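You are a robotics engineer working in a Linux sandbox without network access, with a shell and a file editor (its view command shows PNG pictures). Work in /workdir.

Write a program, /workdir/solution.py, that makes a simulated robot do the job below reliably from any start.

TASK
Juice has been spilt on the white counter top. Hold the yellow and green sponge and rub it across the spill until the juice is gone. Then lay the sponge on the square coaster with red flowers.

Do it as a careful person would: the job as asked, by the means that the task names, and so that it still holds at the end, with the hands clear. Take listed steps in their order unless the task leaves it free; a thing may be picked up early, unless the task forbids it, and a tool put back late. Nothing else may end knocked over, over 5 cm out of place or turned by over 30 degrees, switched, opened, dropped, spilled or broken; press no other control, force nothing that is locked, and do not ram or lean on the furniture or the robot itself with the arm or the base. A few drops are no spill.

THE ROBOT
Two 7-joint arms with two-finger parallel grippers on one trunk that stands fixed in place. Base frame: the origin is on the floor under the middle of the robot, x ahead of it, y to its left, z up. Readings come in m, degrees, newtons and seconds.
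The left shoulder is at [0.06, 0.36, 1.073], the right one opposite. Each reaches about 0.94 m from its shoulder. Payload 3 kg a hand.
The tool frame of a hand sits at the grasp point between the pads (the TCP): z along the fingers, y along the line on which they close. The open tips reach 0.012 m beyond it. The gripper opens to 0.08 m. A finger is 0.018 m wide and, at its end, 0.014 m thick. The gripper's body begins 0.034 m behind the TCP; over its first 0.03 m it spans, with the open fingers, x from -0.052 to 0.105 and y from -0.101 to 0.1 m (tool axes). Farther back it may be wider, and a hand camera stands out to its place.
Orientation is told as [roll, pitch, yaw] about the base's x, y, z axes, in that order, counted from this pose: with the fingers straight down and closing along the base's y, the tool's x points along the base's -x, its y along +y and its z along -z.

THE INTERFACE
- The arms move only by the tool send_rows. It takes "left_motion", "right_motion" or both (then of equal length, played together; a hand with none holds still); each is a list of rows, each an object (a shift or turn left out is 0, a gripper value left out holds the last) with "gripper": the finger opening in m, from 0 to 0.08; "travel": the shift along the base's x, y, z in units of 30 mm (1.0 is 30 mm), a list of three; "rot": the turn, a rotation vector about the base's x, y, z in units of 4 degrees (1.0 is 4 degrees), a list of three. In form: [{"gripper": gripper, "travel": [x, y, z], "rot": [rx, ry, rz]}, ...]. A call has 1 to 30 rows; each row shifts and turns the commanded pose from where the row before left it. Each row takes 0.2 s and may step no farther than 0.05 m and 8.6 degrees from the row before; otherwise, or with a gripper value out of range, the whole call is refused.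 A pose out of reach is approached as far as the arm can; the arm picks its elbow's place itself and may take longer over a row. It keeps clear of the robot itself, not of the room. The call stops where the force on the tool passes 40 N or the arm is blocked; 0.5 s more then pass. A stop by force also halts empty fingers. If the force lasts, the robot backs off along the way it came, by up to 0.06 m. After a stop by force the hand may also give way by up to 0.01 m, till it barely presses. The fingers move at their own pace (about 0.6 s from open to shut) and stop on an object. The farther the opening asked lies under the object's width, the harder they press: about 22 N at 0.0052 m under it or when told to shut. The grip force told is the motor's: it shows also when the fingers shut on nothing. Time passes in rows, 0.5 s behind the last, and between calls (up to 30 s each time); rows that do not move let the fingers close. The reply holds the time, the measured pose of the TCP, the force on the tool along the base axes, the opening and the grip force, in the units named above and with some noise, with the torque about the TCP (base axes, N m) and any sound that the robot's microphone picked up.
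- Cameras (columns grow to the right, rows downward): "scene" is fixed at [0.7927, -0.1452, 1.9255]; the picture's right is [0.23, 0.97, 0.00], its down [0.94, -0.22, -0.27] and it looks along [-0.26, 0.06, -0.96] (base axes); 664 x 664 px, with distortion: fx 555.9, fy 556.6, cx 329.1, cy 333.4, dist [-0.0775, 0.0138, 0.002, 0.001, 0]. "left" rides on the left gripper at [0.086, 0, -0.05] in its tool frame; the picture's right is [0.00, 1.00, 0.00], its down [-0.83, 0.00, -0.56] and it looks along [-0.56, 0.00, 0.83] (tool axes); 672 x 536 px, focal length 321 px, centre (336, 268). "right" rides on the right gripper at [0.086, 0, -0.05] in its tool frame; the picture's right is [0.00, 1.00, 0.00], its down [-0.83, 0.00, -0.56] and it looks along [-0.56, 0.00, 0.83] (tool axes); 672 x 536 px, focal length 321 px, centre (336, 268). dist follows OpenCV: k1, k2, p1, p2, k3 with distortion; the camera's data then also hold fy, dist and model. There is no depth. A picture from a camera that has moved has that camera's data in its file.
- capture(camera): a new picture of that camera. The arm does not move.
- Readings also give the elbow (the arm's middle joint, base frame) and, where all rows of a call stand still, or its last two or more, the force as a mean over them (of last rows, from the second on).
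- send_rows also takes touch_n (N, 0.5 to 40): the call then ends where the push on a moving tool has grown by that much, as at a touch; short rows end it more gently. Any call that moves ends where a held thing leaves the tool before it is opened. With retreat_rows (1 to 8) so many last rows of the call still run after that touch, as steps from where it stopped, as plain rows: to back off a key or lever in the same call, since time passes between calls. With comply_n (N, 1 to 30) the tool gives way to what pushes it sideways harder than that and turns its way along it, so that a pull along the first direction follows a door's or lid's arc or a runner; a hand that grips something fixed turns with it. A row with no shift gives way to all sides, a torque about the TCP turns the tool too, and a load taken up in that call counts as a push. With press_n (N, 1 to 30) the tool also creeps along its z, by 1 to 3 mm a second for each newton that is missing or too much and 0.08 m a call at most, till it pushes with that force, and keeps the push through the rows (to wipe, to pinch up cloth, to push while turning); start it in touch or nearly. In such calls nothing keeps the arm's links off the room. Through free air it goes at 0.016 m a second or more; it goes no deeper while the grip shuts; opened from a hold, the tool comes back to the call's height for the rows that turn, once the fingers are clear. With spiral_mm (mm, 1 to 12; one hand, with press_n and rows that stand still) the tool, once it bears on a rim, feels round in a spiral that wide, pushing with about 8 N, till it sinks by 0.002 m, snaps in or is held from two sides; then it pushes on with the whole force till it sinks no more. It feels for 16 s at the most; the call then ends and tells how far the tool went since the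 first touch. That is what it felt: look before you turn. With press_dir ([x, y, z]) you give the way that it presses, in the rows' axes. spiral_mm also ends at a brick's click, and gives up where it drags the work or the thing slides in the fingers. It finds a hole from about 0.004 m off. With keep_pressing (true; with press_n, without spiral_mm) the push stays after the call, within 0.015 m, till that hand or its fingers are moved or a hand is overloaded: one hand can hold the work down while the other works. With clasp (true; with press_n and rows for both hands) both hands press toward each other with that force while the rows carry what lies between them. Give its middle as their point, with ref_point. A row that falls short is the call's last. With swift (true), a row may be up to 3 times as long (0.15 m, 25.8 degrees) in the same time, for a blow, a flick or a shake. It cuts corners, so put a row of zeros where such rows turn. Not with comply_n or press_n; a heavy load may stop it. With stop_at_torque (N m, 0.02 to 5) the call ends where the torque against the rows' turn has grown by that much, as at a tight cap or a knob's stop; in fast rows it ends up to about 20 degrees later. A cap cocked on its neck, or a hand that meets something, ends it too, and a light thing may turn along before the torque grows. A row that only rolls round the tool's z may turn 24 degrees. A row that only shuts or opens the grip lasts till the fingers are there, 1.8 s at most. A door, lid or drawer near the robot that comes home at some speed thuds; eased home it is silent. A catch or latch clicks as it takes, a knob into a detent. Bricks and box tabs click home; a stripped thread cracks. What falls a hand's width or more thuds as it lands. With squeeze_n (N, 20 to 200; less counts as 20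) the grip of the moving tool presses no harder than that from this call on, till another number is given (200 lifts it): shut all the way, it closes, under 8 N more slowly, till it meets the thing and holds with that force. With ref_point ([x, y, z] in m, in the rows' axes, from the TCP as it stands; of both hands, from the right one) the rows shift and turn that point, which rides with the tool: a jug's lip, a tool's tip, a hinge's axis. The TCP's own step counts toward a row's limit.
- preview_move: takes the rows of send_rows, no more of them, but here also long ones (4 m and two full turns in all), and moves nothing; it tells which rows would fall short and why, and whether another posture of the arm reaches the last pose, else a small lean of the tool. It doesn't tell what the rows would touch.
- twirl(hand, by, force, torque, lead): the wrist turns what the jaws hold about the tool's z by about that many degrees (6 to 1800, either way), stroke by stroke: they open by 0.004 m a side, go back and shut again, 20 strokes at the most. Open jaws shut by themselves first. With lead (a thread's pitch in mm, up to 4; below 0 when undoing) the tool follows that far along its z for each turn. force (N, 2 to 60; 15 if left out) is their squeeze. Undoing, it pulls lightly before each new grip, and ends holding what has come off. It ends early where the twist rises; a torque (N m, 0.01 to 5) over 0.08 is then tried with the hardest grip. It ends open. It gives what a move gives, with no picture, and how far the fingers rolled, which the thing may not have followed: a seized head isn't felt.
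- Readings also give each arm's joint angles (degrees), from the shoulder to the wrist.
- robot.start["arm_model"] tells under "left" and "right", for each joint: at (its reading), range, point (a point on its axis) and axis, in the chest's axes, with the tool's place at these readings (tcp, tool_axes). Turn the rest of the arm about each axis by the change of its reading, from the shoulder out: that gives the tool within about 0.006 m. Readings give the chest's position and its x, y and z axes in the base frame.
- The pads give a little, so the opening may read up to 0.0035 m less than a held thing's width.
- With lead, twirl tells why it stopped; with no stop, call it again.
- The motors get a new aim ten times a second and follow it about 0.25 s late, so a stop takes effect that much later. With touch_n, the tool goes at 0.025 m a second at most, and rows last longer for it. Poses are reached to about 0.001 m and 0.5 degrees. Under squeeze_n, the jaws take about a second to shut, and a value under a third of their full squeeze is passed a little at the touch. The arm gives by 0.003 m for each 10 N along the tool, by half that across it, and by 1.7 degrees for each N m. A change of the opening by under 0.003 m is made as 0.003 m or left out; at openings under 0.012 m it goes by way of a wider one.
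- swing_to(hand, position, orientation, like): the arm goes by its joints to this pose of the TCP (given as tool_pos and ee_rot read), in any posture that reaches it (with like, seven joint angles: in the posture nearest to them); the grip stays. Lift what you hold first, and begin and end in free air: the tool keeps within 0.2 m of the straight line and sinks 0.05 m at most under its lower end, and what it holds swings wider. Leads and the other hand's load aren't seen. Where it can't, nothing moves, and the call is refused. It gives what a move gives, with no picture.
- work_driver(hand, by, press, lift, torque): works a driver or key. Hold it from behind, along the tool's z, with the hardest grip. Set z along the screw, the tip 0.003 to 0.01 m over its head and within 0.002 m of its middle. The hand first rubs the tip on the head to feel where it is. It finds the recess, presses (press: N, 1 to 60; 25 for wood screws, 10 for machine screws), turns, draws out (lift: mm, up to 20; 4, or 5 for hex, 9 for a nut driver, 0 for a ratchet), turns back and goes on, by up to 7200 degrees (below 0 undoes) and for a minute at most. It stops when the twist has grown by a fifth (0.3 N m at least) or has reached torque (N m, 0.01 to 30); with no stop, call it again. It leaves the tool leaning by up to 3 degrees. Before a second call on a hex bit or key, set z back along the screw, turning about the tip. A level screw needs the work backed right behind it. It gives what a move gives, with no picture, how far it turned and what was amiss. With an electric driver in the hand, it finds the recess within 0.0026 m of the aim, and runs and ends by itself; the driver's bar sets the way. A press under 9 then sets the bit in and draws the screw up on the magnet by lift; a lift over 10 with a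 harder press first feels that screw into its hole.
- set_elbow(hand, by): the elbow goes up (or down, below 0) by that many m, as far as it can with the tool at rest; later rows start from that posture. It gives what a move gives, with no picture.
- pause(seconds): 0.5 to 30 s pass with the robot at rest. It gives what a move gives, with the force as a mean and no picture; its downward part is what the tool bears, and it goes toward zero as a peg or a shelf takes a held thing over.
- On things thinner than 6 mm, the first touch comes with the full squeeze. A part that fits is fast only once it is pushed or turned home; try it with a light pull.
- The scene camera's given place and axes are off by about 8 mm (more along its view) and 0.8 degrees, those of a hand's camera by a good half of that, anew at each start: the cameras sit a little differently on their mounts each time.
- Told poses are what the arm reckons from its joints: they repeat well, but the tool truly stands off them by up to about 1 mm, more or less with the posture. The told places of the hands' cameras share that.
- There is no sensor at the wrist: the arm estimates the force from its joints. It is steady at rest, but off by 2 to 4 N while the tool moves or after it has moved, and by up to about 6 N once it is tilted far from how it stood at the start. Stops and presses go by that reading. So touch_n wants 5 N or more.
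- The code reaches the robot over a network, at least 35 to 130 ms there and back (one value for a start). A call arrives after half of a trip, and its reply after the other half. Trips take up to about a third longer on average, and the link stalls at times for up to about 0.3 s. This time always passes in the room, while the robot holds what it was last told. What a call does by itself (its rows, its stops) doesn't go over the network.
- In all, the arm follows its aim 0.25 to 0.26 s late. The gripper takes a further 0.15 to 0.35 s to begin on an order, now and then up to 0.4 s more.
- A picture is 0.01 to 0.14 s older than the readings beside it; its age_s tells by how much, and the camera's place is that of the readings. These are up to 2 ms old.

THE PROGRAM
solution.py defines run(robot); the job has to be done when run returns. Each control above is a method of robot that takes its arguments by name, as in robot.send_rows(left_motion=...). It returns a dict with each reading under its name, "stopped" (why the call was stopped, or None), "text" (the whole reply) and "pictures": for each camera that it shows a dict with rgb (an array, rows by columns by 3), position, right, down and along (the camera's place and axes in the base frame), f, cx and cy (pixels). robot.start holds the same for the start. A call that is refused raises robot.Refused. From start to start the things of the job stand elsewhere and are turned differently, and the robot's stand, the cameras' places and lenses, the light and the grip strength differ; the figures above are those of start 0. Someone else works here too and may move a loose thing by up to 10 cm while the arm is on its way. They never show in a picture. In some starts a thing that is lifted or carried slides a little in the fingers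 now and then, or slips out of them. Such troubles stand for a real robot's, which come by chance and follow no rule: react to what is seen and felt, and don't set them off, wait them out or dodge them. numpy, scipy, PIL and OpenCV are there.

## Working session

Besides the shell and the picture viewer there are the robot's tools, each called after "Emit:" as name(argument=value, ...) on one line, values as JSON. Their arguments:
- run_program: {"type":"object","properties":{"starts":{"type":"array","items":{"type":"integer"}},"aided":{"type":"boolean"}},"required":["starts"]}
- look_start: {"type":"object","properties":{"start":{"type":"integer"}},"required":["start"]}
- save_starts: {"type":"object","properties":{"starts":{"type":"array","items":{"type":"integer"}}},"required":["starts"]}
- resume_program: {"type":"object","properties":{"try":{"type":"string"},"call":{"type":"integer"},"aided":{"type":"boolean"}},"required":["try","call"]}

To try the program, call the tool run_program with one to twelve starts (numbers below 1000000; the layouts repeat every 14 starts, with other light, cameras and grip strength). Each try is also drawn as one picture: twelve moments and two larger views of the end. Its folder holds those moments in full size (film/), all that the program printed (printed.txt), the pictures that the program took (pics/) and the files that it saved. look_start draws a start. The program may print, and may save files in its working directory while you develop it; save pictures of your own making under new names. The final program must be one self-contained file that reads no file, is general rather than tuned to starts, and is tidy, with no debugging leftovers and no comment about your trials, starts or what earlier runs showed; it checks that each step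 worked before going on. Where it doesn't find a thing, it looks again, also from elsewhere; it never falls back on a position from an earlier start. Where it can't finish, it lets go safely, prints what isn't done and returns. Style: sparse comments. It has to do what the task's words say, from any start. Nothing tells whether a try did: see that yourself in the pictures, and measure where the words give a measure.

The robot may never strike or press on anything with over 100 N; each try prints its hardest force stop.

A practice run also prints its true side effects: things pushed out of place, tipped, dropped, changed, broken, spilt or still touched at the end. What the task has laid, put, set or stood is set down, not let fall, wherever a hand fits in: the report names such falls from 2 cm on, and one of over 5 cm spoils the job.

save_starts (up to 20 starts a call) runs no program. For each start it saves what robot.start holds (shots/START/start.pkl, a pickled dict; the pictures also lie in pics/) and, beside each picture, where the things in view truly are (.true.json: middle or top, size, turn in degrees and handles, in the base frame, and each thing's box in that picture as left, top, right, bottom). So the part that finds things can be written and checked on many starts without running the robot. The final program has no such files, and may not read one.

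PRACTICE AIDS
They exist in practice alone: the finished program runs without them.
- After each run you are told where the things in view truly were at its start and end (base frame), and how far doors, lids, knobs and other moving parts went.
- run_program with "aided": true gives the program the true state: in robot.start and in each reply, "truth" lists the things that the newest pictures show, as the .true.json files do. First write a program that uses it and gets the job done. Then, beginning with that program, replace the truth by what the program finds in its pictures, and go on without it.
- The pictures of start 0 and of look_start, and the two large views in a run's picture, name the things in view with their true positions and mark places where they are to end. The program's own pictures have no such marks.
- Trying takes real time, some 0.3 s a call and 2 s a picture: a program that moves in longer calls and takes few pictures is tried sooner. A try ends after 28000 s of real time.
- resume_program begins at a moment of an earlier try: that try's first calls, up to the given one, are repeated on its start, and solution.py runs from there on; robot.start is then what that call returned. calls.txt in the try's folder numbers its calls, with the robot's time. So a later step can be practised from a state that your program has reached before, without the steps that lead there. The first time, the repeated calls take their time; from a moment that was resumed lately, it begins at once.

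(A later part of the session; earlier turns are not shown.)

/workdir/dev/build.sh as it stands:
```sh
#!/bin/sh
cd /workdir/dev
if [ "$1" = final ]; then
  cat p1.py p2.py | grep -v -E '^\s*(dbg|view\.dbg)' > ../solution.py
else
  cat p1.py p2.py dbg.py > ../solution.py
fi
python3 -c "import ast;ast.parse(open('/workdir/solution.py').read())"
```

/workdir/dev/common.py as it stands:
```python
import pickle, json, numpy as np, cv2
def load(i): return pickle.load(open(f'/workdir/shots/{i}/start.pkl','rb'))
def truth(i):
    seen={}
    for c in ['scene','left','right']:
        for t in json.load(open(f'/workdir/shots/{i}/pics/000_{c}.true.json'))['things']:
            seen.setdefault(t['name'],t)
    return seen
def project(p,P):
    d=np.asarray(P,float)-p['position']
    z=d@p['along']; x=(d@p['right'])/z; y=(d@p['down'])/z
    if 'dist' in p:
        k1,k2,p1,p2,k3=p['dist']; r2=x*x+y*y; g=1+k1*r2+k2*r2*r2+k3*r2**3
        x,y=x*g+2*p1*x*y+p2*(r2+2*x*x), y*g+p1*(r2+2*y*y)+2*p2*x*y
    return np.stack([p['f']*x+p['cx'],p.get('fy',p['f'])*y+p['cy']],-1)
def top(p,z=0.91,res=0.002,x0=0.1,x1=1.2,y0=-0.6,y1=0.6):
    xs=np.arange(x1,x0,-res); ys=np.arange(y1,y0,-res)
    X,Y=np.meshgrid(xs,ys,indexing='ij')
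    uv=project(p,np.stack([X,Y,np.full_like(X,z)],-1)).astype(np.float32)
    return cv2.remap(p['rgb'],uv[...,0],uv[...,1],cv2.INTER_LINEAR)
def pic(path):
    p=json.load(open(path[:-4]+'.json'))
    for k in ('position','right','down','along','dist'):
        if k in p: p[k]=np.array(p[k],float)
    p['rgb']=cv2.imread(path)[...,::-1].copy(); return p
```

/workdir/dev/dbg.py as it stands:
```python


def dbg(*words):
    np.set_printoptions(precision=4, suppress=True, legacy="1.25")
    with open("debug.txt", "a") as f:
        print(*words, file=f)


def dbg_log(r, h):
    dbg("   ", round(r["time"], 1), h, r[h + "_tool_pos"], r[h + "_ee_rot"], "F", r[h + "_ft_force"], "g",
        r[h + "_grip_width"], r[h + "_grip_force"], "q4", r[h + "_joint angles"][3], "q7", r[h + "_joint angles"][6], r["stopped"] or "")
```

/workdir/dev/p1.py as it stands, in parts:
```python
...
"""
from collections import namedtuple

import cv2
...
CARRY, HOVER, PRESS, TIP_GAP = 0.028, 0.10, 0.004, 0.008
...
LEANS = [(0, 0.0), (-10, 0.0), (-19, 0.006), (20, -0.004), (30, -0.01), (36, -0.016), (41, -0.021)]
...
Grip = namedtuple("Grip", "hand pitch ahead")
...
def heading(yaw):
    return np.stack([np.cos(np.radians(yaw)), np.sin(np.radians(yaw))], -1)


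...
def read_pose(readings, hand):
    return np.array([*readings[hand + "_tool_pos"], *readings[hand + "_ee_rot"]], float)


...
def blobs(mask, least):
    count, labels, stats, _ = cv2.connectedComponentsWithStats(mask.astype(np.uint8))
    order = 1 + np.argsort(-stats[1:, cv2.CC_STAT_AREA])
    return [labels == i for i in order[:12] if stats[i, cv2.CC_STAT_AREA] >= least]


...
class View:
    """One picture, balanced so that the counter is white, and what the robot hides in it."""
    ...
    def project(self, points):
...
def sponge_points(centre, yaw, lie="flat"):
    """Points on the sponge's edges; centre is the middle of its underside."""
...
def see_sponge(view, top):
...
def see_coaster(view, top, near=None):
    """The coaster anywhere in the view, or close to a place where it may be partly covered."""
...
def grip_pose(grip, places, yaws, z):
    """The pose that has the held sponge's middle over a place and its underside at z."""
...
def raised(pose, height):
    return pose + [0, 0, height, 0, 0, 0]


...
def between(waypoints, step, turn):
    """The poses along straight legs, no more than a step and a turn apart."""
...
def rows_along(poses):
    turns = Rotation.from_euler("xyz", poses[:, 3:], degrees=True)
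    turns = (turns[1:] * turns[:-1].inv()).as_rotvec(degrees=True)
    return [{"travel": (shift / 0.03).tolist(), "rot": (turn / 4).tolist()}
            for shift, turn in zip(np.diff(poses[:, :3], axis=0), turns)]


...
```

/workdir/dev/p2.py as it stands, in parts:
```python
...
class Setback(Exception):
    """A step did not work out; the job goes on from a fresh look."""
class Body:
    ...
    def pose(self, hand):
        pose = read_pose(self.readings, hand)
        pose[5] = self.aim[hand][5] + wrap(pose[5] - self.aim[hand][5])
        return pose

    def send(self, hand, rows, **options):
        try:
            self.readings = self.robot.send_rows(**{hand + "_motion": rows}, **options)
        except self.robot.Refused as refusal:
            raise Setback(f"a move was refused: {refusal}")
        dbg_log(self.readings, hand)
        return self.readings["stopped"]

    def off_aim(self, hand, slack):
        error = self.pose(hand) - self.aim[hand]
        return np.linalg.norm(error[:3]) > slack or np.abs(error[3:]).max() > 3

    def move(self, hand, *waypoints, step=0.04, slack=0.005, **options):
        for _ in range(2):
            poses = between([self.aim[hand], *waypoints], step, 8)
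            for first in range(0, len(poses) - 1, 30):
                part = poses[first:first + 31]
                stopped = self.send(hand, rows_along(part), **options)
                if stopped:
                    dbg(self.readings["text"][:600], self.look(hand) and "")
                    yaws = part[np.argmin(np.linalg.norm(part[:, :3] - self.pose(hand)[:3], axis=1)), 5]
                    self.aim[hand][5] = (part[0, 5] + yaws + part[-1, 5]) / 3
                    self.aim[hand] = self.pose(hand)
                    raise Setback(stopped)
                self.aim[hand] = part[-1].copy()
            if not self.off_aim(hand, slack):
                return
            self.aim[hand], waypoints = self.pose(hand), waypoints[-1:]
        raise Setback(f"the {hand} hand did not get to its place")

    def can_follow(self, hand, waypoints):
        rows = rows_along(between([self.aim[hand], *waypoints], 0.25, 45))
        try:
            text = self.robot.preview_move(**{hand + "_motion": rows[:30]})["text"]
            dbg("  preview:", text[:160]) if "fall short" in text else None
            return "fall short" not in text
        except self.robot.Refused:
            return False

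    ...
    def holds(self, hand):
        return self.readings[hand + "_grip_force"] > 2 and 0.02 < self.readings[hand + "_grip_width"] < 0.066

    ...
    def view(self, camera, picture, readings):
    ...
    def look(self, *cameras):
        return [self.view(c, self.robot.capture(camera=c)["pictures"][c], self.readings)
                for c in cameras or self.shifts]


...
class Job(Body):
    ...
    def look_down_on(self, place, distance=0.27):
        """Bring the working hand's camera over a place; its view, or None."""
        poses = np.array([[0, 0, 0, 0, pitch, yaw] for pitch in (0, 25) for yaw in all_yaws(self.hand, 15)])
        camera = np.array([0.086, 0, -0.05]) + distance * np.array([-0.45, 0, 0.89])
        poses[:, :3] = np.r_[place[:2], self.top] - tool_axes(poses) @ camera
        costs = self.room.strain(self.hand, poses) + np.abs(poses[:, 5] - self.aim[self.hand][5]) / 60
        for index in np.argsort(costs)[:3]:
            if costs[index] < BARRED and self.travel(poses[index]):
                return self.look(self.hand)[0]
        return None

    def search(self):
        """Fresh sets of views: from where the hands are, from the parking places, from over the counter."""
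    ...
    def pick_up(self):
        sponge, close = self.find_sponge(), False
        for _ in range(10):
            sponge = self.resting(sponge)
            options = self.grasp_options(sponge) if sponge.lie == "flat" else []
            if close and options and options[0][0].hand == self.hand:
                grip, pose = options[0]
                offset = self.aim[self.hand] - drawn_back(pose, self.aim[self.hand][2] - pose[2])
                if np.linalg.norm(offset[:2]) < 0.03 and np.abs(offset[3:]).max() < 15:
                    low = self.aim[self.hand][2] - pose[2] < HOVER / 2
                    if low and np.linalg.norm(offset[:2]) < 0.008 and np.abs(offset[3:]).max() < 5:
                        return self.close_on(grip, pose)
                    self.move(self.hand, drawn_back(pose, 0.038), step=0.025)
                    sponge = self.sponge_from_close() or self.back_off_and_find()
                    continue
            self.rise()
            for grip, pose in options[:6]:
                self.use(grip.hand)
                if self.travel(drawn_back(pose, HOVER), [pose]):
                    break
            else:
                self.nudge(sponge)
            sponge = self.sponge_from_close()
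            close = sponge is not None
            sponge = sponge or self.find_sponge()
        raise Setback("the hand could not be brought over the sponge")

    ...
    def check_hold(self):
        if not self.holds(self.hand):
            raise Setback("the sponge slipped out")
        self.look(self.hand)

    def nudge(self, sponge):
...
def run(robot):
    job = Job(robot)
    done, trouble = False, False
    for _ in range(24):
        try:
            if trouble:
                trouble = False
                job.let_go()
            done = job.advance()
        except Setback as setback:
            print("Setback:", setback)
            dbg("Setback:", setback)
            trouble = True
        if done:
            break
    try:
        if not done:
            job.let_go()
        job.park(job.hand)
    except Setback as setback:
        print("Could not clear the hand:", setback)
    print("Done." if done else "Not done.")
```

```bash
cd /workdir/dev; python3 - <<'EOF'
s=open('p2.py').read()
old=s[s.index('    def move(self, hand, *waypoints'):s.index('    def can_follow')]
new='''    def move(self, hand, *waypoints, step=0.04, slack=0.005, **options):
        poses = between([self.aim[hand], *waypoints], step, 8)
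        for retry in range(5):
            stopped = None
            while len(poses) > 1 and not stopped:
                stopped = self.send(hand, rows_along(poses[:31]), **options)
                row = re.search(r"row (\\d+)", stopped or "")
                poses = poses[min(int(row[1]) if row else 30, len(poses) - 1):]
                self.aim[hand] = poses[0].copy()
            if not stopped and not self.off_aim(hand, slack):
                return
            self.aim[hand] = self.pose(hand)
            if stopped:
                dbg(self.readings["text"][:300], self.look(hand) and "")
                # The soft sponge giving way in the fingers is reported as its loss, too.
                self.send(hand, [{}] * 3)
                if "left the tool" not in stopped or not self.holds(hand):
                    raise Setback(stopped)
            elif retry:
                break
            poses = between([self.aim[hand], *poses], step, 8)
        raise Setback(f"the {hand} hand did not get to its place")

'''
s=s.replace(old,new)
s=s.replace('''        return [self.view(c, self.robot.capture(camera=c)["pictures"][c], self.readings)
                for c in cameras or self.shifts]''','''        views = [self.view(c, self.robot.capture(camera=c)["pictures"][c], self.readings)
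                 for c in cameras or self.shifts]
        dbg_views(self, views)
        return views''')
s=s.replace('''    for _ in range(24):
        try:''','''    for _ in range(12):
        try:''')
s=s.replace("for _ in range(10):\n            sponge = self.resting","for _ in range(7):\n            sponge = self.resting")
s=s.replace('''        self.look(self.hand)
        self.move(self.hand, raised(pose, CARRY), step=0.012)''','''        dbg("  seat", seat(self.look(self.hand)[0]))
        self.move(self.hand, raised(pose, CARRY), step=0.012)''')
s=s.replace('''            raise Setback("the sponge slipped out")
        self.look(self.hand)
''','''            raise Setback("the sponge slipped out")
        dbg("  seat", seat(self.look(self.hand)[0]))
''')
open('p2.py','w').write(s)
s=open('p1.py').read()
s=s.replace("from collections import namedtuple\n","import re\nfrom collections import namedtuple\n")
open('p1.py','w').write(s)
open('dbg.py','a').write('''

def seat(view):
    found = blobs(view.sponge_or_like & ndimage.binary_propagation(view.sponge, mask=view.sponge_or_like), 2000)
    if not found:
        return None
    v, u = np.nonzero(found[0])
    return v.min(), v.max(), u.min(), u.max(), len(u)


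def dbg_views(body, views):
    import pickle
    with open("looks.pkl", "ab") as f:
        for v in views:
            body.n_looks = getattr(body, "n_looks", 0) + 1
            shifts = body.shifts[v.camera]
            pickle.dump((v.camera, np.array(v.shot[1]["position"]), {k: x for k, x in v.shot[2].items() if k not in ("pictures", "arm_model")},
                         np.median(shifts, 0) if shifts else None), f)
    dbg("  look", body.n_looks - len(views), [v.camera for v in views])
''')
open('common.py','a').write('''
def looks(run):
    """the pictures that the program took, as (camera, picture, readings, shift)"""
    import glob,os
    files=sorted((f for f in glob.glob(f'/workdir/runs/{run}/pics/*.png') if not os.path.basename(f).startswith('000')),key=lambda f:int(os.path.basename(f).split('_')[0]))
    out=[]
    with open(f'/workdir/runs/{run}/looks.pkl','rb') as f:
        for path in files:
            try: c,pos,r,sh=pickle.load(f)
            except EOFError: break
            assert c in path,(c,path)
            p=pic(path); p['path']=path; p['position']=pos
            out.append((c,p,r,sh))
    return out
''')
EOF
sh build.sh
```

```text
(no output)
```

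Emit:
run_program(starts=[0,13,1,2,5,7])

```text
start 0: the program ran to its end; ended at 85 s after 64 calls; force stops 0; side effects: none; picture: runs/008_start0/film.png
truly, at the start (base frame, m): sponge middle [0.839, -0.344, 0.926]; floral coaster middle [0.46, 0.136, 0.912], turned 33.0 degrees; tape end middle [0.624, 0.383, 1.016], its own corners [[0.662, 0.371, 1.032], [0.601, 0.416, 1.003], [0.586, 0.396, 1.003], [0.647, 0.351, 1.032]], 100% lying open; tape hub middle [0.674, 0.346, 0.989], turned 54.0 degrees; tape roll middle [0.674, 0.346, 0.988], turned 54.0 degrees; tape dispenser middle [0.668, 0.35, 0.961], turned -36.0 degrees; gumball middle [0.702, 0.446, 1.022], turned -45.0 degrees; gumball middle [0.716, 0.439, 1.021], turned -45.0 degrees; gumball middle [0.693, 0.457, 1.021], turned -45.0 degrees; gumball middle [0.732, 0.434, 1.028], turned -45.0 degrees; gumball machine lid middle [0.724, 0.475, 1.107], turned -123.0 degrees; gumball middle [0.708, 0.455, 1.011], turned -45.0 degrees; gumball middle [0.73, 0.45, 1.031], turned -45.0 degrees; gumball middle [0.721, 0.449, 1.011], turned -45.0 degrees; gumball middle [0.698, 0.467, 1.011], turned -45.0 degrees; gumball middle [0.734, 0.444, 1.017], turned -45.0 degrees
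truly, at the end (base frame, m): sponge middle [0.46, 0.138, 0.931]; floral coaster middle [0.46, 0.136, 0.912], turned 33.0 degrees; tape end middle [0.624, 0.383, 1.016], its own corners [[0.662, 0.371, 1.032], [0.601, 0.416, 1.003], [0.586, 0.396, 1.003], [0.647, 0.351, 1.032]], 100% lying open; gumball machine lid middle [0.724, 0.475, 1.107], turned -123.0 degrees
truly, parts that move: top left unit drawer slides from 0 (shut) to 475 (open) mm: 0 at the start, 0 to 0 on the way, 0 at the end; second left unit drawer slides from 0 (shut) to 475 (open) mm: 0 at the start, 0 to 0 on the way, 0 at the end; tear bar turns from 0 (shut) to 35 (open) degrees: -0.5 at the start, -0.5 to -0.5 on the way, -0.5 at the end
Done.

start 13: the program ran to its end; ended at 133 s after 91 calls; force stops 0; side effects: none; picture: runs/008_start13/film.png
truly, at the start (base frame, m): sponge middle [0.88, -0.242, 0.926]; floral coaster middle [0.879, 0.08, 0.912], turned 11.0 degrees; tape end middle [0.66, 0.277, 1.016], its own corners [[0.697, 0.265, 1.032], [0.636, 0.31, 1.003], [0.621, 0.29, 1.003], [0.683, 0.245, 1.032]], 100% lying open; tape hub middle [0.709, 0.24, 0.989], turned 54.0 degrees; tape roll middle [0.709, 0.24, 0.988], turned 54.0 degrees; tape dispenser middle [0.704, 0.244, 0.961], turned -36.0 degrees; gumball middle [0.728, 0.351, 1.021], turned -45.0 degrees; gumball middle [0.738, 0.34, 1.022], turned -45.0 degrees; gumball middle [0.751, 0.333, 1.021], turned -45.0 degrees; gumball middle [0.727, 0.371, 1.02], turned -45.0 degrees; gumball machine lid middle [0.759, 0.369, 1.107], turned -123.0 degrees; gumball middle [0.734, 0.361, 1.011], turned -45.0 degrees; gumball middle [0.743, 0.349, 1.011], turned -45.0 degrees; gumball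 middle [0.722, 0.384, 1.026], turned -45.0 degrees; gumball middle [0.767, 0.328, 1.028], turned -45.0 degrees; gumball middle [0.738, 0.372, 1.029], turned -45.0 degrees
truly, at the end (base frame, m): sponge middle [0.875, 0.077, 0.931]; floral coaster middle [0.879, 0.08, 0.912], turned 11.0 degrees
truly, parts that move: top left unit drawer slides from 0 (shut) to 475 (open) mm: 0 at the start, 0 to 0 on the way, 0 at the end; tear bar turns from 0 (shut) to 35 (open) degrees: -0.4 at the start, -0.4 to -0.4 on the way, -0.4 at the end
Done.

start 1: the program ran to its end; ended at 83 s after 62 calls; force stops 0; side effects: none; picture: runs/008_start1/film.png
truly, at the start (base frame, m): sponge middle [0.89, -0.304, 0.926]; floral coaster middle [0.501, 0.086, 0.912], turned -69.0 degrees; tape end middle [0.624, 0.312, 1.016], its own corners [[0.662, 0.3, 1.032], [0.601, 0.345, 1.003], [0.586, 0.325, 1.003], [0.647, 0.28, 1.032]], 100% lying open; tape hub middle [0.674, 0.276, 0.989], turned 54.0 degrees; tape roll middle [0.674, 0.276, 0.988], turned 54.0 degrees; tape dispenser middle [0.668, 0.28, 0.961], turned -36.0 degrees; gumball middle [0.702, 0.375, 1.022], turned -45.0 degrees; gumball middle [0.693, 0.386, 1.021], turned -45.0 degrees; gumball middle [0.716, 0.369, 1.021], turned -45.0 degrees; gumball machine lid middle [0.724, 0.404, 1.107], turned -123.0 degrees; gumball middle [0.732, 0.364, 1.028], turned -45.0 degrees; gumball middle [0.73, 0.379, 1.031], turned -45.0 degrees; gumball middle [0.708, 0.385, 1.011], turned -45.0 degrees; gumball middle [0.721, 0.379, 1.011], turned -45.0 degrees; gumball middle [0.698, 0.396, 1.011], turned -45.0 degrees; gumball middle [0.692, 0.407, 1.02], turned -45.0 degrees
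truly, at the end (base frame, m): sponge middle [0.503, 0.088, 0.931]; floral coaster middle [0.501, 0.086, 0.912], turned -69.0 degrees; gumball machine lid middle [0.724, 0.404, 1.107], turned -123.0 degrees; tape end middle [0.624, 0.312, 1.016], its own corners [[0.662, 0.3, 1.032], [0.601, 0.345, 1.003], [0.586, 0.325, 1.003], [0.647, 0.28, 1.032]], 100% lying open
truly, parts that move: top left unit drawer slides from 0 (shut) to 475 (open) mm: 0 at the start, 0 to 0 on the way, 0 at the end; tear bar turns from 0 (shut) to 35 (open) degrees: -0.4 at the start, -0.4 to -0.4 on the way, -0.4 at the end; second left unit drawer slides from 0 (shut) to 475 (open) mm: 0 at the start, 0 to 0 on the way, 0 at the end
Done.

start 2: the program ran to its end; ended at 79 s after 60 calls; force stops 0; side effects: none; picture: runs/008_start2/film.png
truly, at the start (base frame, m): sponge middle [0.743, -0.183, 0.926]; floral coaster middle [0.487, 0.1, 0.912], turned 37.0 degrees; tape end middle [0.624, 0.312, 1.016], its own corners [[0.662, 0.3, 1.032], [0.601, 0.345, 1.003], [0.586, 0.325, 1.003], [0.647, 0.28, 1.032]], 100% lying open; tape hub middle [0.674, 0.276, 0.989], turned 54.0 degrees; tape roll middle [0.674, 0.276, 0.988], turned 54.0 degrees; gumball machine lid middle [0.724, 0.404, 1.107], turned -123.0 degrees; gumball middle [0.693, 0.387, 1.021], turned -45.0 degrees; gumball middle [0.702, 0.375, 1.022], turned -45.0 degrees; gumball middle [0.716, 0.369, 1.021], turned -45.0 degrees; gumball middle [0.687, 0.42, 1.026], turned -45.0 degrees; gumball middle [0.691, 0.407, 1.02], turned -45.0 degrees; gumball middle [0.703, 0.408, 1.029], turned -45.0 degrees; gumball middle [0.732, 0.364, 1.028], turned -45.0 degrees; tape dispenser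 middle [0.668, 0.28, 0.961], turned -36.0 degrees; gumball middle [0.698, 0.397, 1.011], turned -45.0 degrees; gumball middle [0.73, 0.379, 1.031], turned -45.0 degrees
truly, at the end (base frame, m): sponge middle [0.488, 0.1, 0.931]; floral coaster middle [0.487, 0.1, 0.912], turned 37.0 degrees; gumball machine lid middle [0.724, 0.404, 1.107], turned -123.0 degrees; tape end middle [0.624, 0.312, 1.016], its own corners [[0.662, 0.3, 1.032], [0.601, 0.345, 1.003], [0.586, 0.325, 1.003], [0.647, 0.28, 1.032]], 100% lying open
truly, parts that move: top left unit drawer slides from 0 (shut) to 475 (open) mm: 0 at the start, 0 to 0 on the way, 0 at the end; tear bar turns from 0 (shut) to 35 (open) degrees: -0.5 at the start, -0.5 to -0.5 on the way, -0.5 at the end; second left unit drawer slides from 0 (shut) to 475 (open) mm: 0 at the start, 0 to 0 on the way, 0 at the end
Done.

start 5: the program ran to its end; ended at 78 s after 54 calls; force stops 0; side effects: none; picture: runs/008_start5/film.png
truly, at the start (base frame, m): sponge middle [0.8, -0.106, 0.926]; floral coaster middle [0.493, -0.022, 0.912], turned 17.0 degrees; tape end middle [0.589, 0.348, 1.016], its own corners [[0.627, 0.335, 1.032], [0.566, 0.38, 1.003], [0.551, 0.36, 1.003], [0.612, 0.315, 1.032]], 100% lying open; tape hub middle [0.639, 0.311, 0.989], turned 54.0 degrees; tape roll middle [0.639, 0.311, 0.988], turned 54.0 degrees; gumball machine lid middle [0.688, 0.439, 1.107], turned -123.0 degrees; tape dispenser middle [0.633, 0.315, 0.961], turned -36.0 degrees; gumball middle [0.697, 0.399, 1.028], turned -45.0 degrees; gumball middle [0.681, 0.404, 1.021], turned -45.0 degrees; gumball middle [0.667, 0.41, 1.022], turned -45.0 degrees; gumball middle [0.695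, 0.414, 1.031], turned -45.0 degrees; gumball middle [0.657, 0.422, 1.021], turned -45.0 degrees; gumball middle [0.71, 0.407, 1.027], turned -45.0 degrees; gumball middle [0.699, 0.409, 1.017], turned -45.0 degrees; first stirring spring middle [0.688, 0.425, 1.024], turned to -0.0 degrees (shut 0.0, open 100.0); gumball middle [0.706, 0.424, 1.03], turned -45.0 degrees
truly, at the end (base frame, m): sponge middle [0.494, -0.022, 0.931]; floral coaster middle [0.493, -0.022, 0.912], turned 17.0 degrees; gumball machine lid middle [0.688, 0.439, 1.107], turned -123.0 degrees; tape end middle [0.589, 0.348, 1.016], its own corners [[0.627, 0.335, 1.032], [0.566, 0.38, 1.003], [0.551, 0.36, 1.003], [0.612, 0.315, 1.032]], 100% lying open; gumball middle [0.652, 0.455, 1.026], turned -45.0 degrees; gumball middle [0.661, 0.467, 1.025], turned -45.0 degrees; gumball middle [0.656, 0.442, 1.02], turned -45.0 degrees; gumball middle [0.657, 0.422, 1.021], turned -45.0 degrees; gumball middle [0.671, 0.463, 1.035], turned -45.0 degrees; gumball middle [0.668, 0.443, 1.029], turned -45.0 degrees; gumball middle [0.674, 0.477, 1.03], turned -45.0 degrees
truly, parts that move: first stirring spring turns from 0 (shut) to 100 (open) degrees: -0 at the start, -0 to -0 on the way, -0 at the end; tear bar turns from 0 (shut) to 35 (open) degrees: -0.4 at the start, -0.4 to -0.4 on the way, -0.4 at the end; top left unit drawer slides from 0 (shut) to 475 (open) mm: 0 at the start, 0 to 0 on the way, 0 at the end
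Done.

start 7: the program ran to its end; ended at 82 s after 62 calls; force stops 0; side effects: none; picture: runs/008_start7/film.png
truly, at the start (base frame, m): sponge middle [0.699, -0.255, 0.926]; floral coaster middle [0.43, 0.042, 0.912], turned 17.0 degrees; tape end middle [0.66, 0.277, 1.016], its own corners [[0.697, 0.265, 1.032], [0.636, 0.31, 1.003], [0.621, 0.29, 1.003], [0.683, 0.245, 1.032]], 100% lying open; tape hub middle [0.709, 0.24, 0.989], turned 54.0 degrees; tape roll middle [0.709, 0.24, 0.988], turned 54.0 degrees; tape dispenser middle [0.704, 0.244, 0.961], turned -36.0 degrees; gumball machine lid middle [0.759, 0.369, 1.107], turned -123.0 degrees; gumball middle [0.738, 0.34, 1.022], turned -45.0 degrees; gumball middle [0.751, 0.333, 1.021], turned -45.0 degrees; gumball middle [0.767, 0.328, 1.028], turned -45.0 degrees; gumball middle [0.728, 0.351, 1.021], turned -45.0 degrees; gumball middle [0.766, 0.344, 1.031], turned -45.0 degrees; gumball middle [0.781, 0.336, 1.027], turned -45.0 degrees; gumball middle [0.77, 0.338, 1.017], turned -45.0 degrees; first stirring spring middle [0.758, 0.355, 1.024], turned to -0.0 degrees (shut 0.0, open 100.0); gumball middle [0.738, 0.372, 1.029], turned -45.0 degrees
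truly, at the end (base frame, m): sponge middle [0.432, 0.044, 0.931]; floral coaster middle [0.43, 0.042, 0.912], turned 17.0 degrees
truly, parts that move: first stirring spring turns from 0 (shut) to 100 (open) degrees: -0 at the start, -0 to -0 on the way, -0 at the end; top left unit drawer slides from 0 (shut) to 475 (open) mm: 0 at the start, 0 to 0 on the way, 0 at the end; tear bar turns from 0 (shut) to 35 (open) degrees: -0.5 at the start, -0.5 to -0.5 on the way, -0.5 at the end
Done.
```

```bash
cd /workdir; for s in 0 1 2 5 7; do echo == $s; grep -n -E "stopped|Setback|seat" runs/008_start$s/debug.txt | sed 's/; the commanded.*//' | cut -c1-200; done; grep -v -E "mount|look|close" runs/008_start13/debug.txt | cut -c1-210
```

```text
== 0
28:    27.6 right [0.8336, -0.3489, 0.9356] [-0.1, -19.1, 43.2] F [3.4, -0.6, 5.1] g 0.0345 9.3 q4 79.2 q7 -66.5 stopped in row 2 (right hand): the held thing left the tool
30:  seat (283, 474, 182, 476, 46172)
33:  seat (274, 466, 184, 474, 47000)
36:  seat (274, 467, 185, 474, 47051)
49:  seat (274, 464, 184, 475, 45764)
52:  seat (274, 462, 184, 671, 47764)
59:  seat (274, 467, 185, 555, 46539)
64:  seat (269, 467, 186, 475, 46756)
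== 1
30:  seat (268, 480, 136, 519, 65722)
33:  seat (262, 478, 140, 515, 65417)
36:  seat (261, 474, 143, 519, 62382)
47:  seat (267, 471, 135, 517, 59676)
50:  seat (265, 472, 139, 517, 62110)
56:  seat (264, 471, 140, 671, 60587)
61:  seat (255, 473, 135, 613, 62024)
== 2
29:    28.2 right [0.7418, -0.1845, 0.9348] [0.2, -10.0, 12.4] F [-1.0, -0.2, 0.8] g 0.0326 10.4 q4 98.7 q7 0.8 stopped in row 2 (right hand): the held thing left the tool
31:  seat (237, 481, 186, 507, 58201)
34:  seat (231, 475, 190, 502, 58192)
37:  seat (230, 475, 190, 501, 57996)
46:  seat (230, 474, 190, 502, 57945)
49:  seat (230, 473, 190, 501, 57467)
55:  seat (231, 475, 191, 502, 57805)
60:  seat (228, 475, 194, 505, 58273)
== 5
31:  seat (256, 523, 114, 530, 82833)
34:  seat (251, 519, 120, 524, 82055)
37:  seat (251, 519, 123, 525, 82468)
46:  seat (251, 518, 121, 524, 81225)
49:  seat (250, 520, 122, 522, 81189)
55:  seat (247, 520, 121, 522, 81824)
== 7
31:  seat (236, 482, 170, 494, 60158)
34:  seat (233, 479, 175, 490, 58991)
37:  seat (232, 479, 176, 490, 58898)
48:  seat (232, 477, 175, 491, 58926)
51:  seat (232, 475, 176, 489, 57991)
57:  seat (232, 477, 176, 489, 58181)
62:  seat (230, 479, 176, 490, 58866)
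    2.7 right [0.3397, -0.4499, 1.3294] [-0.1, -12.4, 48.2] F [1.4, 1.5, 2.7] g 0.08 0.0 q4 121.5 q7 -52.4 
    5.1 left [0.3391, 0.4501, 1.3299] [0.1, -12.2, -48.2] F [0.0, -1.6, 0.2] g 0.08 0.1 q4 121.2 q7 -47.8 
  coaster [('left', [0.888, 0.075], 0.0377, [0.25, 0.06, 1.0]), ('right', [0.874, 0.077], 0.0229, [0.49, 0.06, 1.0]), ('scene', [0.877, 0.082], 0.0133, [0.94, 0.14, 1.0]), ('left', [0.881, 0.08], 0.0108, [0.71,
survey 0.9067932173336422 [ 0.7558 -0.0197] 1004 Coaster(centre=array([0.878 , 0.0804]), yaw=10, sigma=0.01075603395628701)
  options [(13.8, 'right', -19, 32), (15.3, 'right', -19, 23), (15.5, 'right', -19, 41), (17.0, 'right', -10, 32)]
    20.5 right [0.8642, -0.2553, 1.0293] [0.0, -18.7, 31.7] F [-1.6, 1.2, 1.6] g 0.08 0.0 q4 65.2 q7 -34.6 
top 0.911043845845446 [ 0.7518 -0.0232]
  options [(11.4, 'right', 41, 202), (12.8, 'right', -19, 31), (14.9, 'right', -19, 22), (14.9, 'right', -19, 40)]
    28.8 right [0.8202, -0.2649, 1.0332] [0.2, 40.8, -158.4] F [-1.7, -0.3, 3.4] g 0.08 0.0 q4 102.1 q7 -199.7 
  options [(10.3, 'right', 41, 202), (13.8, 'right', -19, 31), (15.3, 'right', -19, 22), (15.4, 'right', -19, 40)]
    31.8 right [0.8452, -0.2544, 0.9713] [0.2, 40.9, -158.4] F [-1.6, 1.9, 4.8] g 0.08 0.0 q4 95.5 q7 -187.9 
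  options [(13.8, 'right', -19, 31), (15.3, 'right', -19, 22), (15.4, 'right', -19, 40), (16.5, 'right', -10, 31)]
    34.5 right [0.8208, -0.2642, 1.0305] [0.2, 41.0, -157.9] F [-2.0, -0.3, 2.7] g 0.08 0.1 q4 101.7 q7 -189.6 
    40.2 right [0.8599, -0.2521, 1.0329] [0.1, -19.1, 30.9] F [-1.7, -0.1, 3.6] g 0.08 0.1 q4 67.7 q7 -30.3 
  options [(12.8, 'right', -19, 31), (14.9, 'right', -19, 22), (15.0, 'right', -19, 40), (16.0, 'right', -10, 31)]
    42.7 right [0.8691, -0.2489, 0.971] [0.1, -19.2, 31.0] F [-1.6, 0.1, 5.0] g 0.08 0.0 q4 67.6 q7 -31.1 
  options [(12.8, 'right', -19, 31), (14.8, 'right', -19, 22), (15.0, 'right', -19, 40), (16.0, 'right', -10, 31)]
    45.2 right [0.8698, -0.2479, 0.9633] [0.1, -19.1, 31.0] F [-1.8, 1.7, 5.8] g 0.08 0.1 q4 67.4 q7 -31.1 
    47.2 right [0.8743, -0.245, 0.9332] [0.1, -19.2, 31.0] F [-0.1, 1.4, 4.0] g 0.08 0.0 q4 66.3 q7 -31.3 
    49.1 right [0.8743, -0.245, 0.9337] [0.1, -19.2, 31.0] F [0.0, 2.1, 5.3] g 0.0424 7.0 q4 66.3 q7 -31.3 
  seat (275, 471, 200, 538, 53453)
    50.5 right [0.8744, -0.2454, 0.9611] [0.1, -19.2, 31.0] F [-2.3, 2.4, 1.3] g 0.0422 6.6 q4 65.3 q7 -30.7 
  seat (264, 464, 207, 530, 53278)
    53.1 right [0.7563, -0.075, 0.9613] [0.2, -18.8, 30.2] F [0.2, -1.5, 3.0] g 0.0422 6.4 q4 92.3 q7 -14.4 
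  seat (264, 463, 206, 529, 54061)
    54.5 right [0.7561, -0.0752, 0.9392] [0.2, -18.8, 30.2] F [0.9, 0.5, 3.8] g 0.0422 6.2 q4 92.8 q7 -14.7 
    55.7 right [0.7562, -0.0752, 0.9396] [0.2, -18.8, 30.2] F [0.9, 0.4, 3.7] g 0.0422 6.7 q4 92.8 q7 -14.7 
    57.0 right [0.7562, -0.0754, 0.932] [0.2, -19.1, 30.2] F [-0.1, 0.1, 7.4] g 0.0426 6.7 q4 93.1 q7 -14.9 
    58.2 right [0.7562, -0.0754, 0.9317] [0.2, -19.0, 30.2] F [0.0, 0.1, 7.2] g 0.0426 6.9 q4 93.1 q7 -14.9 
    64.8 right [0.7733, -0.0327, 0.9315] [0.2, -19.2, 30.1] F [-2.7, 2.7, 6.1] g 0.0424 6.8 q4 83.2 q7 -10.2 
    69.4 right [0.7558, -0.075, 0.9312] [0.3, -19.1, 30.1] F [-4.4, 1.9, 5.2] g 0.0424 6.7 q4 93.2 q7 -14.5 
    70.6 right [0.7564, -0.0758, 0.9616] [0.2, -19.0, 30.1] F [1.0, -0.2, 1.9] g 0.0422 6.3 q4 92.6 q7 -13.9 
  seat (264, 456, 207, 530, 51712)
    72.6 right [0.6259, -0.0961, 0.9614] [0.1, -19.2, 30.0] F [-1.6, 0.9, 1.8] g 0.0422 6.0 q4 124.2 q7 -10.5 
  seat (264, 459, 207, 671, 53408)
  coaster [('scene', [0.876, 0.082], 0.0133, [0.95, 0.14, 1.0]), ('right', None, None, [-0.06, 0.0, 0.35]), ('left', None, None, [0.25, 0.05, 1.0])]
  residue [('scene', 0, 1.0), ('right', 0, 0.0), ('left', 0, 1.0)]
    78.4 right [0.747, -0.0272, 0.9614] [0.2, -18.8, 30.1] F [-1.3, 0.9, 1.9] g 0.0422 6.3 q4 89.1 q7 -8.0 
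  seat (262, 457, 208, 529, 52574)
    79.8 right [0.7468, -0.0271, 0.9414] [0.2, -19.0, 30.1] F [-1.7, 0.7, 4.8] g 0.0422 6.3 q4 89.8 q7 -8.2 
    81.0 right [0.7472, -0.0267, 0.9335] [0.2, -19.1, 30.1] F [-0.7, 0.7, 6.7] g 0.0424 6.7 q4 89.9 q7 -8.3 
    82.9 right [0.747, -0.0271, 0.9321] [0.2, -19.1, 30.1] F [-0.4, 0.7, 4.7] g 0.0796 0.1 q4 90.0 q7 -8.3 
    84.5 right [0.7324, -0.035, 1.0312] [0.2, -19.0, 30.1] F [-0.2, -0.4, 2.4] g 0.0796 0.0 q4 91.2 q7 -8.3 
  options [(6.2, 'left', 30, -150), (6.2, 'left', 41, -150), (6.5, 'left', 36, -150), (7.3, 'right', 41, 210)]
    91.6 right [0.3392, -0.4496, 1.3286] [-0.2, -12.3, 48.2] F [-0.4, -0.9, 1.7] g 0.0796 0.0 q4 121.7 q7 -47.3 
    95.5 left [0.7185, -0.0429, 1.0342] [-0.4, 29.9, -150.2] F [-1.5, 0.3, 0.4] g 0.08 0.1 q4 74.8 q7 -101.8 
  options [(4.3, 'left', 30, -151), (5.0, 'left', 36, -151), (5.1, 'left', 41, -151), (6.2, 'left', 30, -142)]
    97.2 left [0.7352, -0.0336, 0.9731] [0.1, 30.1, -151.1] F [-0.7, -1.6, 0.8] g 0.08 0.0 q4 76.6 q7 -100.8 
  options [(4.2, 'left', 30, -151), (4.9, 'left', 36, -151), (5.0, 'left', 41, -151), (6.3, 'left', 30, -160)]
    98.9 left [0.7381, -0.032, 0.9647] [0.1, 30.1, -151.1] F [-1.7, -0.6, 1.1] g 0.08 0.1 q4 76.4 q7 -100.7 
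    100.9 left [0.7462, -0.027, 0.9337] [0.0, 30.1, -151.1] F [-1.0, -0.2, 1.9] g 0.08 0.0 q4 75.6 q7 -100.0 
    103.1 left [0.7459, -0.0273, 0.934] [0.1, 30.1, -151.1] F [-1.1, 0.1, 2.4] g 0.0424 6.7 q4 75.6 q7 -100.0 
  seat (206, 535, 207, 460, 68399)
    104.5 left [0.7452, -0.0276, 0.962] [0.1, 30.1, -151.1] F [-0.8, 0.4, -1.0] g 0.0422 6.0 q4 75.2 q7 -101.2 
  seat (207, 535, 214, 454, 65700)
    106.8 left [0.8041, 0.0232, 0.9626] [0.2, 30.0, -169.9] F [-0.9, 0.1, -0.3] g 0.0422 6.0 q4 75.5 q7 -125.7 
  seat (207, 535, 213, 454, 65707)
  coaster [('scene', [0.876, 0.083], 0.0133, [0.64, 0.14, 0.86]), ('right', None, None, [0.01, 0.0, 0.0]), ('left', [0.877, 0.077], 0.0029, [0.52, 0.12, 0.8])]
    111.1 left [0.8676, 0.0758, 0.9612] [0.1, 29.9, -169.9] F [-0.1, -0.7, 0.3] g 0.0422 6.5 q4 59.8 q7 -135.1 
  seat (207, 535, 214, 455, 65794)
  coaster [('scene', None, None, [0.07, 0.0, 0.5]), ('right', [0.87, 0.073], 0.0298, [0.37, 0.0, 0.28]), ('left', None, None, [0.05, 0.0, 0.35])]
    116.3 left [0.8683, 0.0765, 0.962] [0.1, 30.0, -169.9] F [-0.8, -0.8, 1.2] g 0.0422 6.4 q4 59.8 q7 -135.1 
    117.3 left [0.8676, 0.0767, 0.9461] [0.1, 30.0, -169.9] F [0.9, -1.1, 1.9] g 0.0422 6.6 q4 60.4 q7 -134.4 
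    118.5 left [0.8677, 0.0763, 0.9382] [0.2, 30.1, -169.9] F [-0.5, -1.6, 4.3] g 0.0424 7.1 q4 60.4 q7 -134.1 
    120.4 left [0.8677, 0.0763, 0.937] [0.2, 30.1, -169.9] F [0.5, -1.0, 1.5] g 0.08 0.1 q4 60.4 q7 -134.0 
    121.9 left [0.8398, 0.0716, 1.0308] [0.2, 30.1, -169.9] F [-0.1, 0.3, 1.3] g 0.08 0.1 q4 68.3 q7 -135.2 
  coaster [('scene', None, None, [0.09, 0.0, 0.65]), ('right', None, None, [0.17, 0.0, 0.0]), ('left', [0.879, 0.08], 0.0061, [0.28, 0.0, 0.05])]
laid Sponge(centre=array([0.8753, 0.0777, 0.915 ]), yaw=9.698839243603528, lie='flat', sigma=0.0027861168109536527) Coaster(centre=array([0.8776, 0.0785]), yaw=10, sigma=0.00491781418725059) 0.00248491404823740
    128.2 left [0.7058, -0.0348, 1.0984] [0.1, 25.0, -165.0] F [-1.0, -0.7, 0.4] g 0.08 0.1 q4 79.7 q7 -119.7 
  residue [('left', 0, 1.0)]
    133.4 left [0.3418, 0.4495, 1.329] [-0.1, -11.9, -47.9] F [0.1, 0.9, 0.8] g 0.08 0.1 q4 121.2 q7 -52.7 
```

View /workdir/runs/008_start13/film.png

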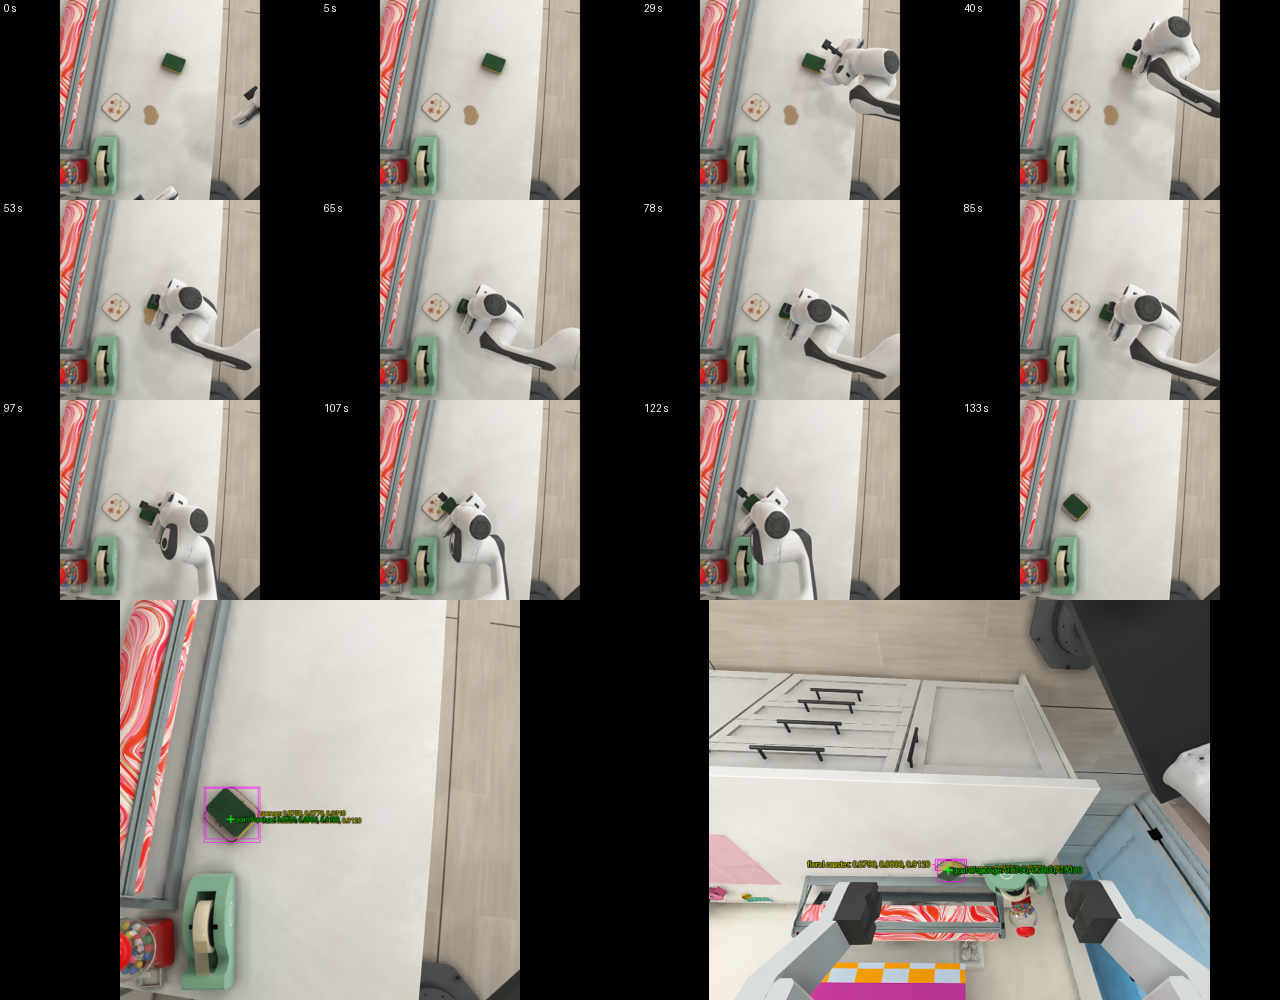

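```bash
cd /workdir/dev; cat > t5.py <<'EOF'
import sys
from common import *
from p1 import *
def overlap(view, centre, yaw):
    outline = cv2.convexHull(np.rint(view.project(sponge_points(centre, yaw))).astype(np.int32))
    expected = cv2.fillConvexPoly(np.zeros(view.sponge.shape, np.uint8), outline, 1) > 0
    seen = ndimage.binary_propagation(view.sponge & expected, mask=view.sponge_or_like)
    near = cv2.dilate(expected.astype(np.uint8), np.ones((81,81),np.uint8))>0
    near &= ~view.hidden
    return (seen & expected & near).sum() / max(((seen | expected) & near).sum(), 1)
for run in sys.argv[1:]:
    out=[];fp=[]
    L=looks(run)
    for c,p,r,sh in L:
        v=View(c,p,r,sh)
        if c!='scene' and r[c+'_grip_width']<0.06:
            pose=read_pose(r,c)
            g=Grip(c,*min(LEANS,key=lambda l:abs(l[0]-pose[4])))
            cen=(pose-grip_pose(g,(0,0),pose[5],0))[:3]
            out.append('%.2f'%overlap(v,cen,pose[5]))
            last=(v,cen,pose[5],g)
        else:
            s=see_sponge(v,0.91)
            if s:
                see_coaster(v,0.91,s.centre[:2]); fp.append('%s%s:%.2f'%(os.path.basename(p['path'])[:3] if (os:=__import__('os')) else '',c[0],v.dbg[0]))
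    v,cen,yaw,g=last
    print(run,g.pitch,out,'| shifted', ['%.2f'%overlap(v,cen+d,yaw) for d in (np.r_[0.005*heading(yaw),0],np.r_[0.01*heading(yaw),0],np.r_[-0.01*heading(yaw),0],[0,0,0.005],[0,0,0.01])])
    print('   ',' '.join(fp))
EOF
python3 t5.py 008_start0 008_start1 008_start2 008_start5 008_start7 008_start13; grep -h -B1 "^laid" ../runs/008_*/debug.txt ../runs/007_start{4,10,11,12}/debug.txt | grep coaster | cut -c1-220
```

```text
008_start0 -19 ['0.86', '0.81', '0.80', '0.79', '0.78', '0.78', '0.78', '0.78', '0.78', '0.78'] | shifted ['0.70', '0.60', '0.70', '0.63', '0.49']
    003s:-0.05 004r:-0.02 006s:-0.05 007r:-0.02 008l:0.00 012r:-0.07 014r:-0.04 066s:0.24 067r:0.45 068l:0.27
008_start1 -19 ['0.88', '0.89', '0.81', '0.81', '0.82', '0.82', '0.80', '0.81', '0.82', '0.80'] | shifted ['0.83', '0.70', '0.54', '0.76', '0.58']
    004s:-0.04 005r:0.00 007s:-0.05 008r:0.00 013r:-0.06 015r:-0.05 064s:0.38 065r:0.46 066l:0.25
008_start2 -10 ['0.90', '0.86', '0.84', '0.85', '0.85', '0.85', '0.86', '0.85', '0.85', '0.85'] | shifted ['0.76', '0.66', '0.70', '0.73', '0.63']
    003s:-0.07 004r:-0.02 005l:0.00 006s:-0.07 007r:-0.02 008l:0.00 012r:-0.07 014r:-0.04 062r:0.45 063l:0.29
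008_start5 -10 ['0.87', '0.85', '0.83', '0.83', '0.84', '0.84', '0.87', '0.86'] | shifted ['0.75', '0.66', '0.71', '0.77', '0.70']
    004s:-0.05 005r:0.00 006l:0.00 007s:-0.05 008r:0.00 009l:0.00 013r:-0.06 015r:-0.04 057r:0.37 058l:0.25
008_start7 -10 ['0.91', '0.89', '0.87', '0.88', '0.87', '0.87', '0.88', '0.88', '0.87', '0.87'] | shifted ['0.76', '0.66', '0.72', '0.75', '0.64']
    004s:-0.07 005r:-0.02 007s:-0.06 008r:-0.02 013r:-0.07 015r:-0.05 065r:0.50 066l:0.27
008_start13 30 ['0.90', '0.84', '0.83', '0.79', '0.81', '0.81', '0.80', '0.96', '0.93', '0.93', '0.92', '0.93', '0.93'] | shifted ['0.88', '0.80', '0.75', '0.88', '0.82']
    004s:-0.06 005r:-0.06 007s:-0.05 008r:-0.06 013r:-0.06 017r:-0.07 019r:-0.04 025r:-0.06 027r:-0.02 066r:0.01 067l:0.01 072l:-0.04 075l:-0.05 102r:0.17 103l:0.32
  coaster [('scene', None, None, [0.24, 0.0, 0.07]), ('right', [0.459, 0.137], 0.0059, [0.37, 0.0, 0.04]), ('left', [0.459, 0.142], 0.0186, [0.27, 0.0, 0.02])]
  coaster [('scene', [0.503, 0.088], 0.0237, [0.38, 0.0, 0.08]), ('right', [0.502, 0.087], 0.0037, [0.55, 0.0, 0.03]), ('left', [0.505, 0.083], 0.0229, [0.25, 0.0, 0.01])]
  coaster [('scene', None, None, [0.09, 0.0, 0.65]), ('right', None, None, [0.17, 0.0, 0.0]), ('left', [0.879, 0.08], 0.0061, [0.28, 0.0, 0.05])]
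  coaster [('scene', None, None, [-0.03, 0.0, 1.0]), ('right', [0.486, 0.099], 0.0057, [0.34, 0.0, 0.04]), ('left', [0.485, 0.104], 0.0192, [0.28, 0.0, 0.04])]
  coaster [('scene', None, None, [0.16, 0.0, 0.23]), ('right', [0.495, -0.022], 0.0068, [0.27, 0.0, 0.04]), ('left', None, None, [0.25, 0.0, 0.08])]
  coaster [('scene', None, None, [-0.13, 0.0, 1.0]), ('right', [0.429, 0.042], 0.0049, [0.39, 0.0, 0.04]), ('left', [0.432, 0.046], 0.0219, [0.27, 0.0, 0.02])]
  coaster [('scene', [0.539, 0.048], 0.0305, [0.29, 0.0, 0.05]), ('right', None, None, [0.19, 0.0, 0.07]), ('left', [0.533, 0.068], 0.0221, [0.27, 0.0, 0.02])]
  coaster [('scene', [0.528, 0.023], 0.0194, [0.41, 0.0, 0.11]), ('right', None, None, [0.23, 0.0, 0.07]), ('left', [0.519, 0.028], 0.0255, [0.25, 0.0, 0.08])]
  coaster [('scene', [0.514, 0.062], 0.0232, [0.34, 0.0, 0.11]), ('right', None, None, [0.2, 0.0, 0.09]), ('left', [0.508, 0.069], 0.0244, [0.33, 0.0, 0.11])]
  coaster [('scene', [0.615, 0.143], 0.0297, [0.3, 0.0, 0.01]), ('right', [0.607, 0.146], 0.0059, [0.3, 0.01, 0.09]), ('left', [0.6, 0.151], 0.0198, [0.29, 0.0, 0.06])]
```

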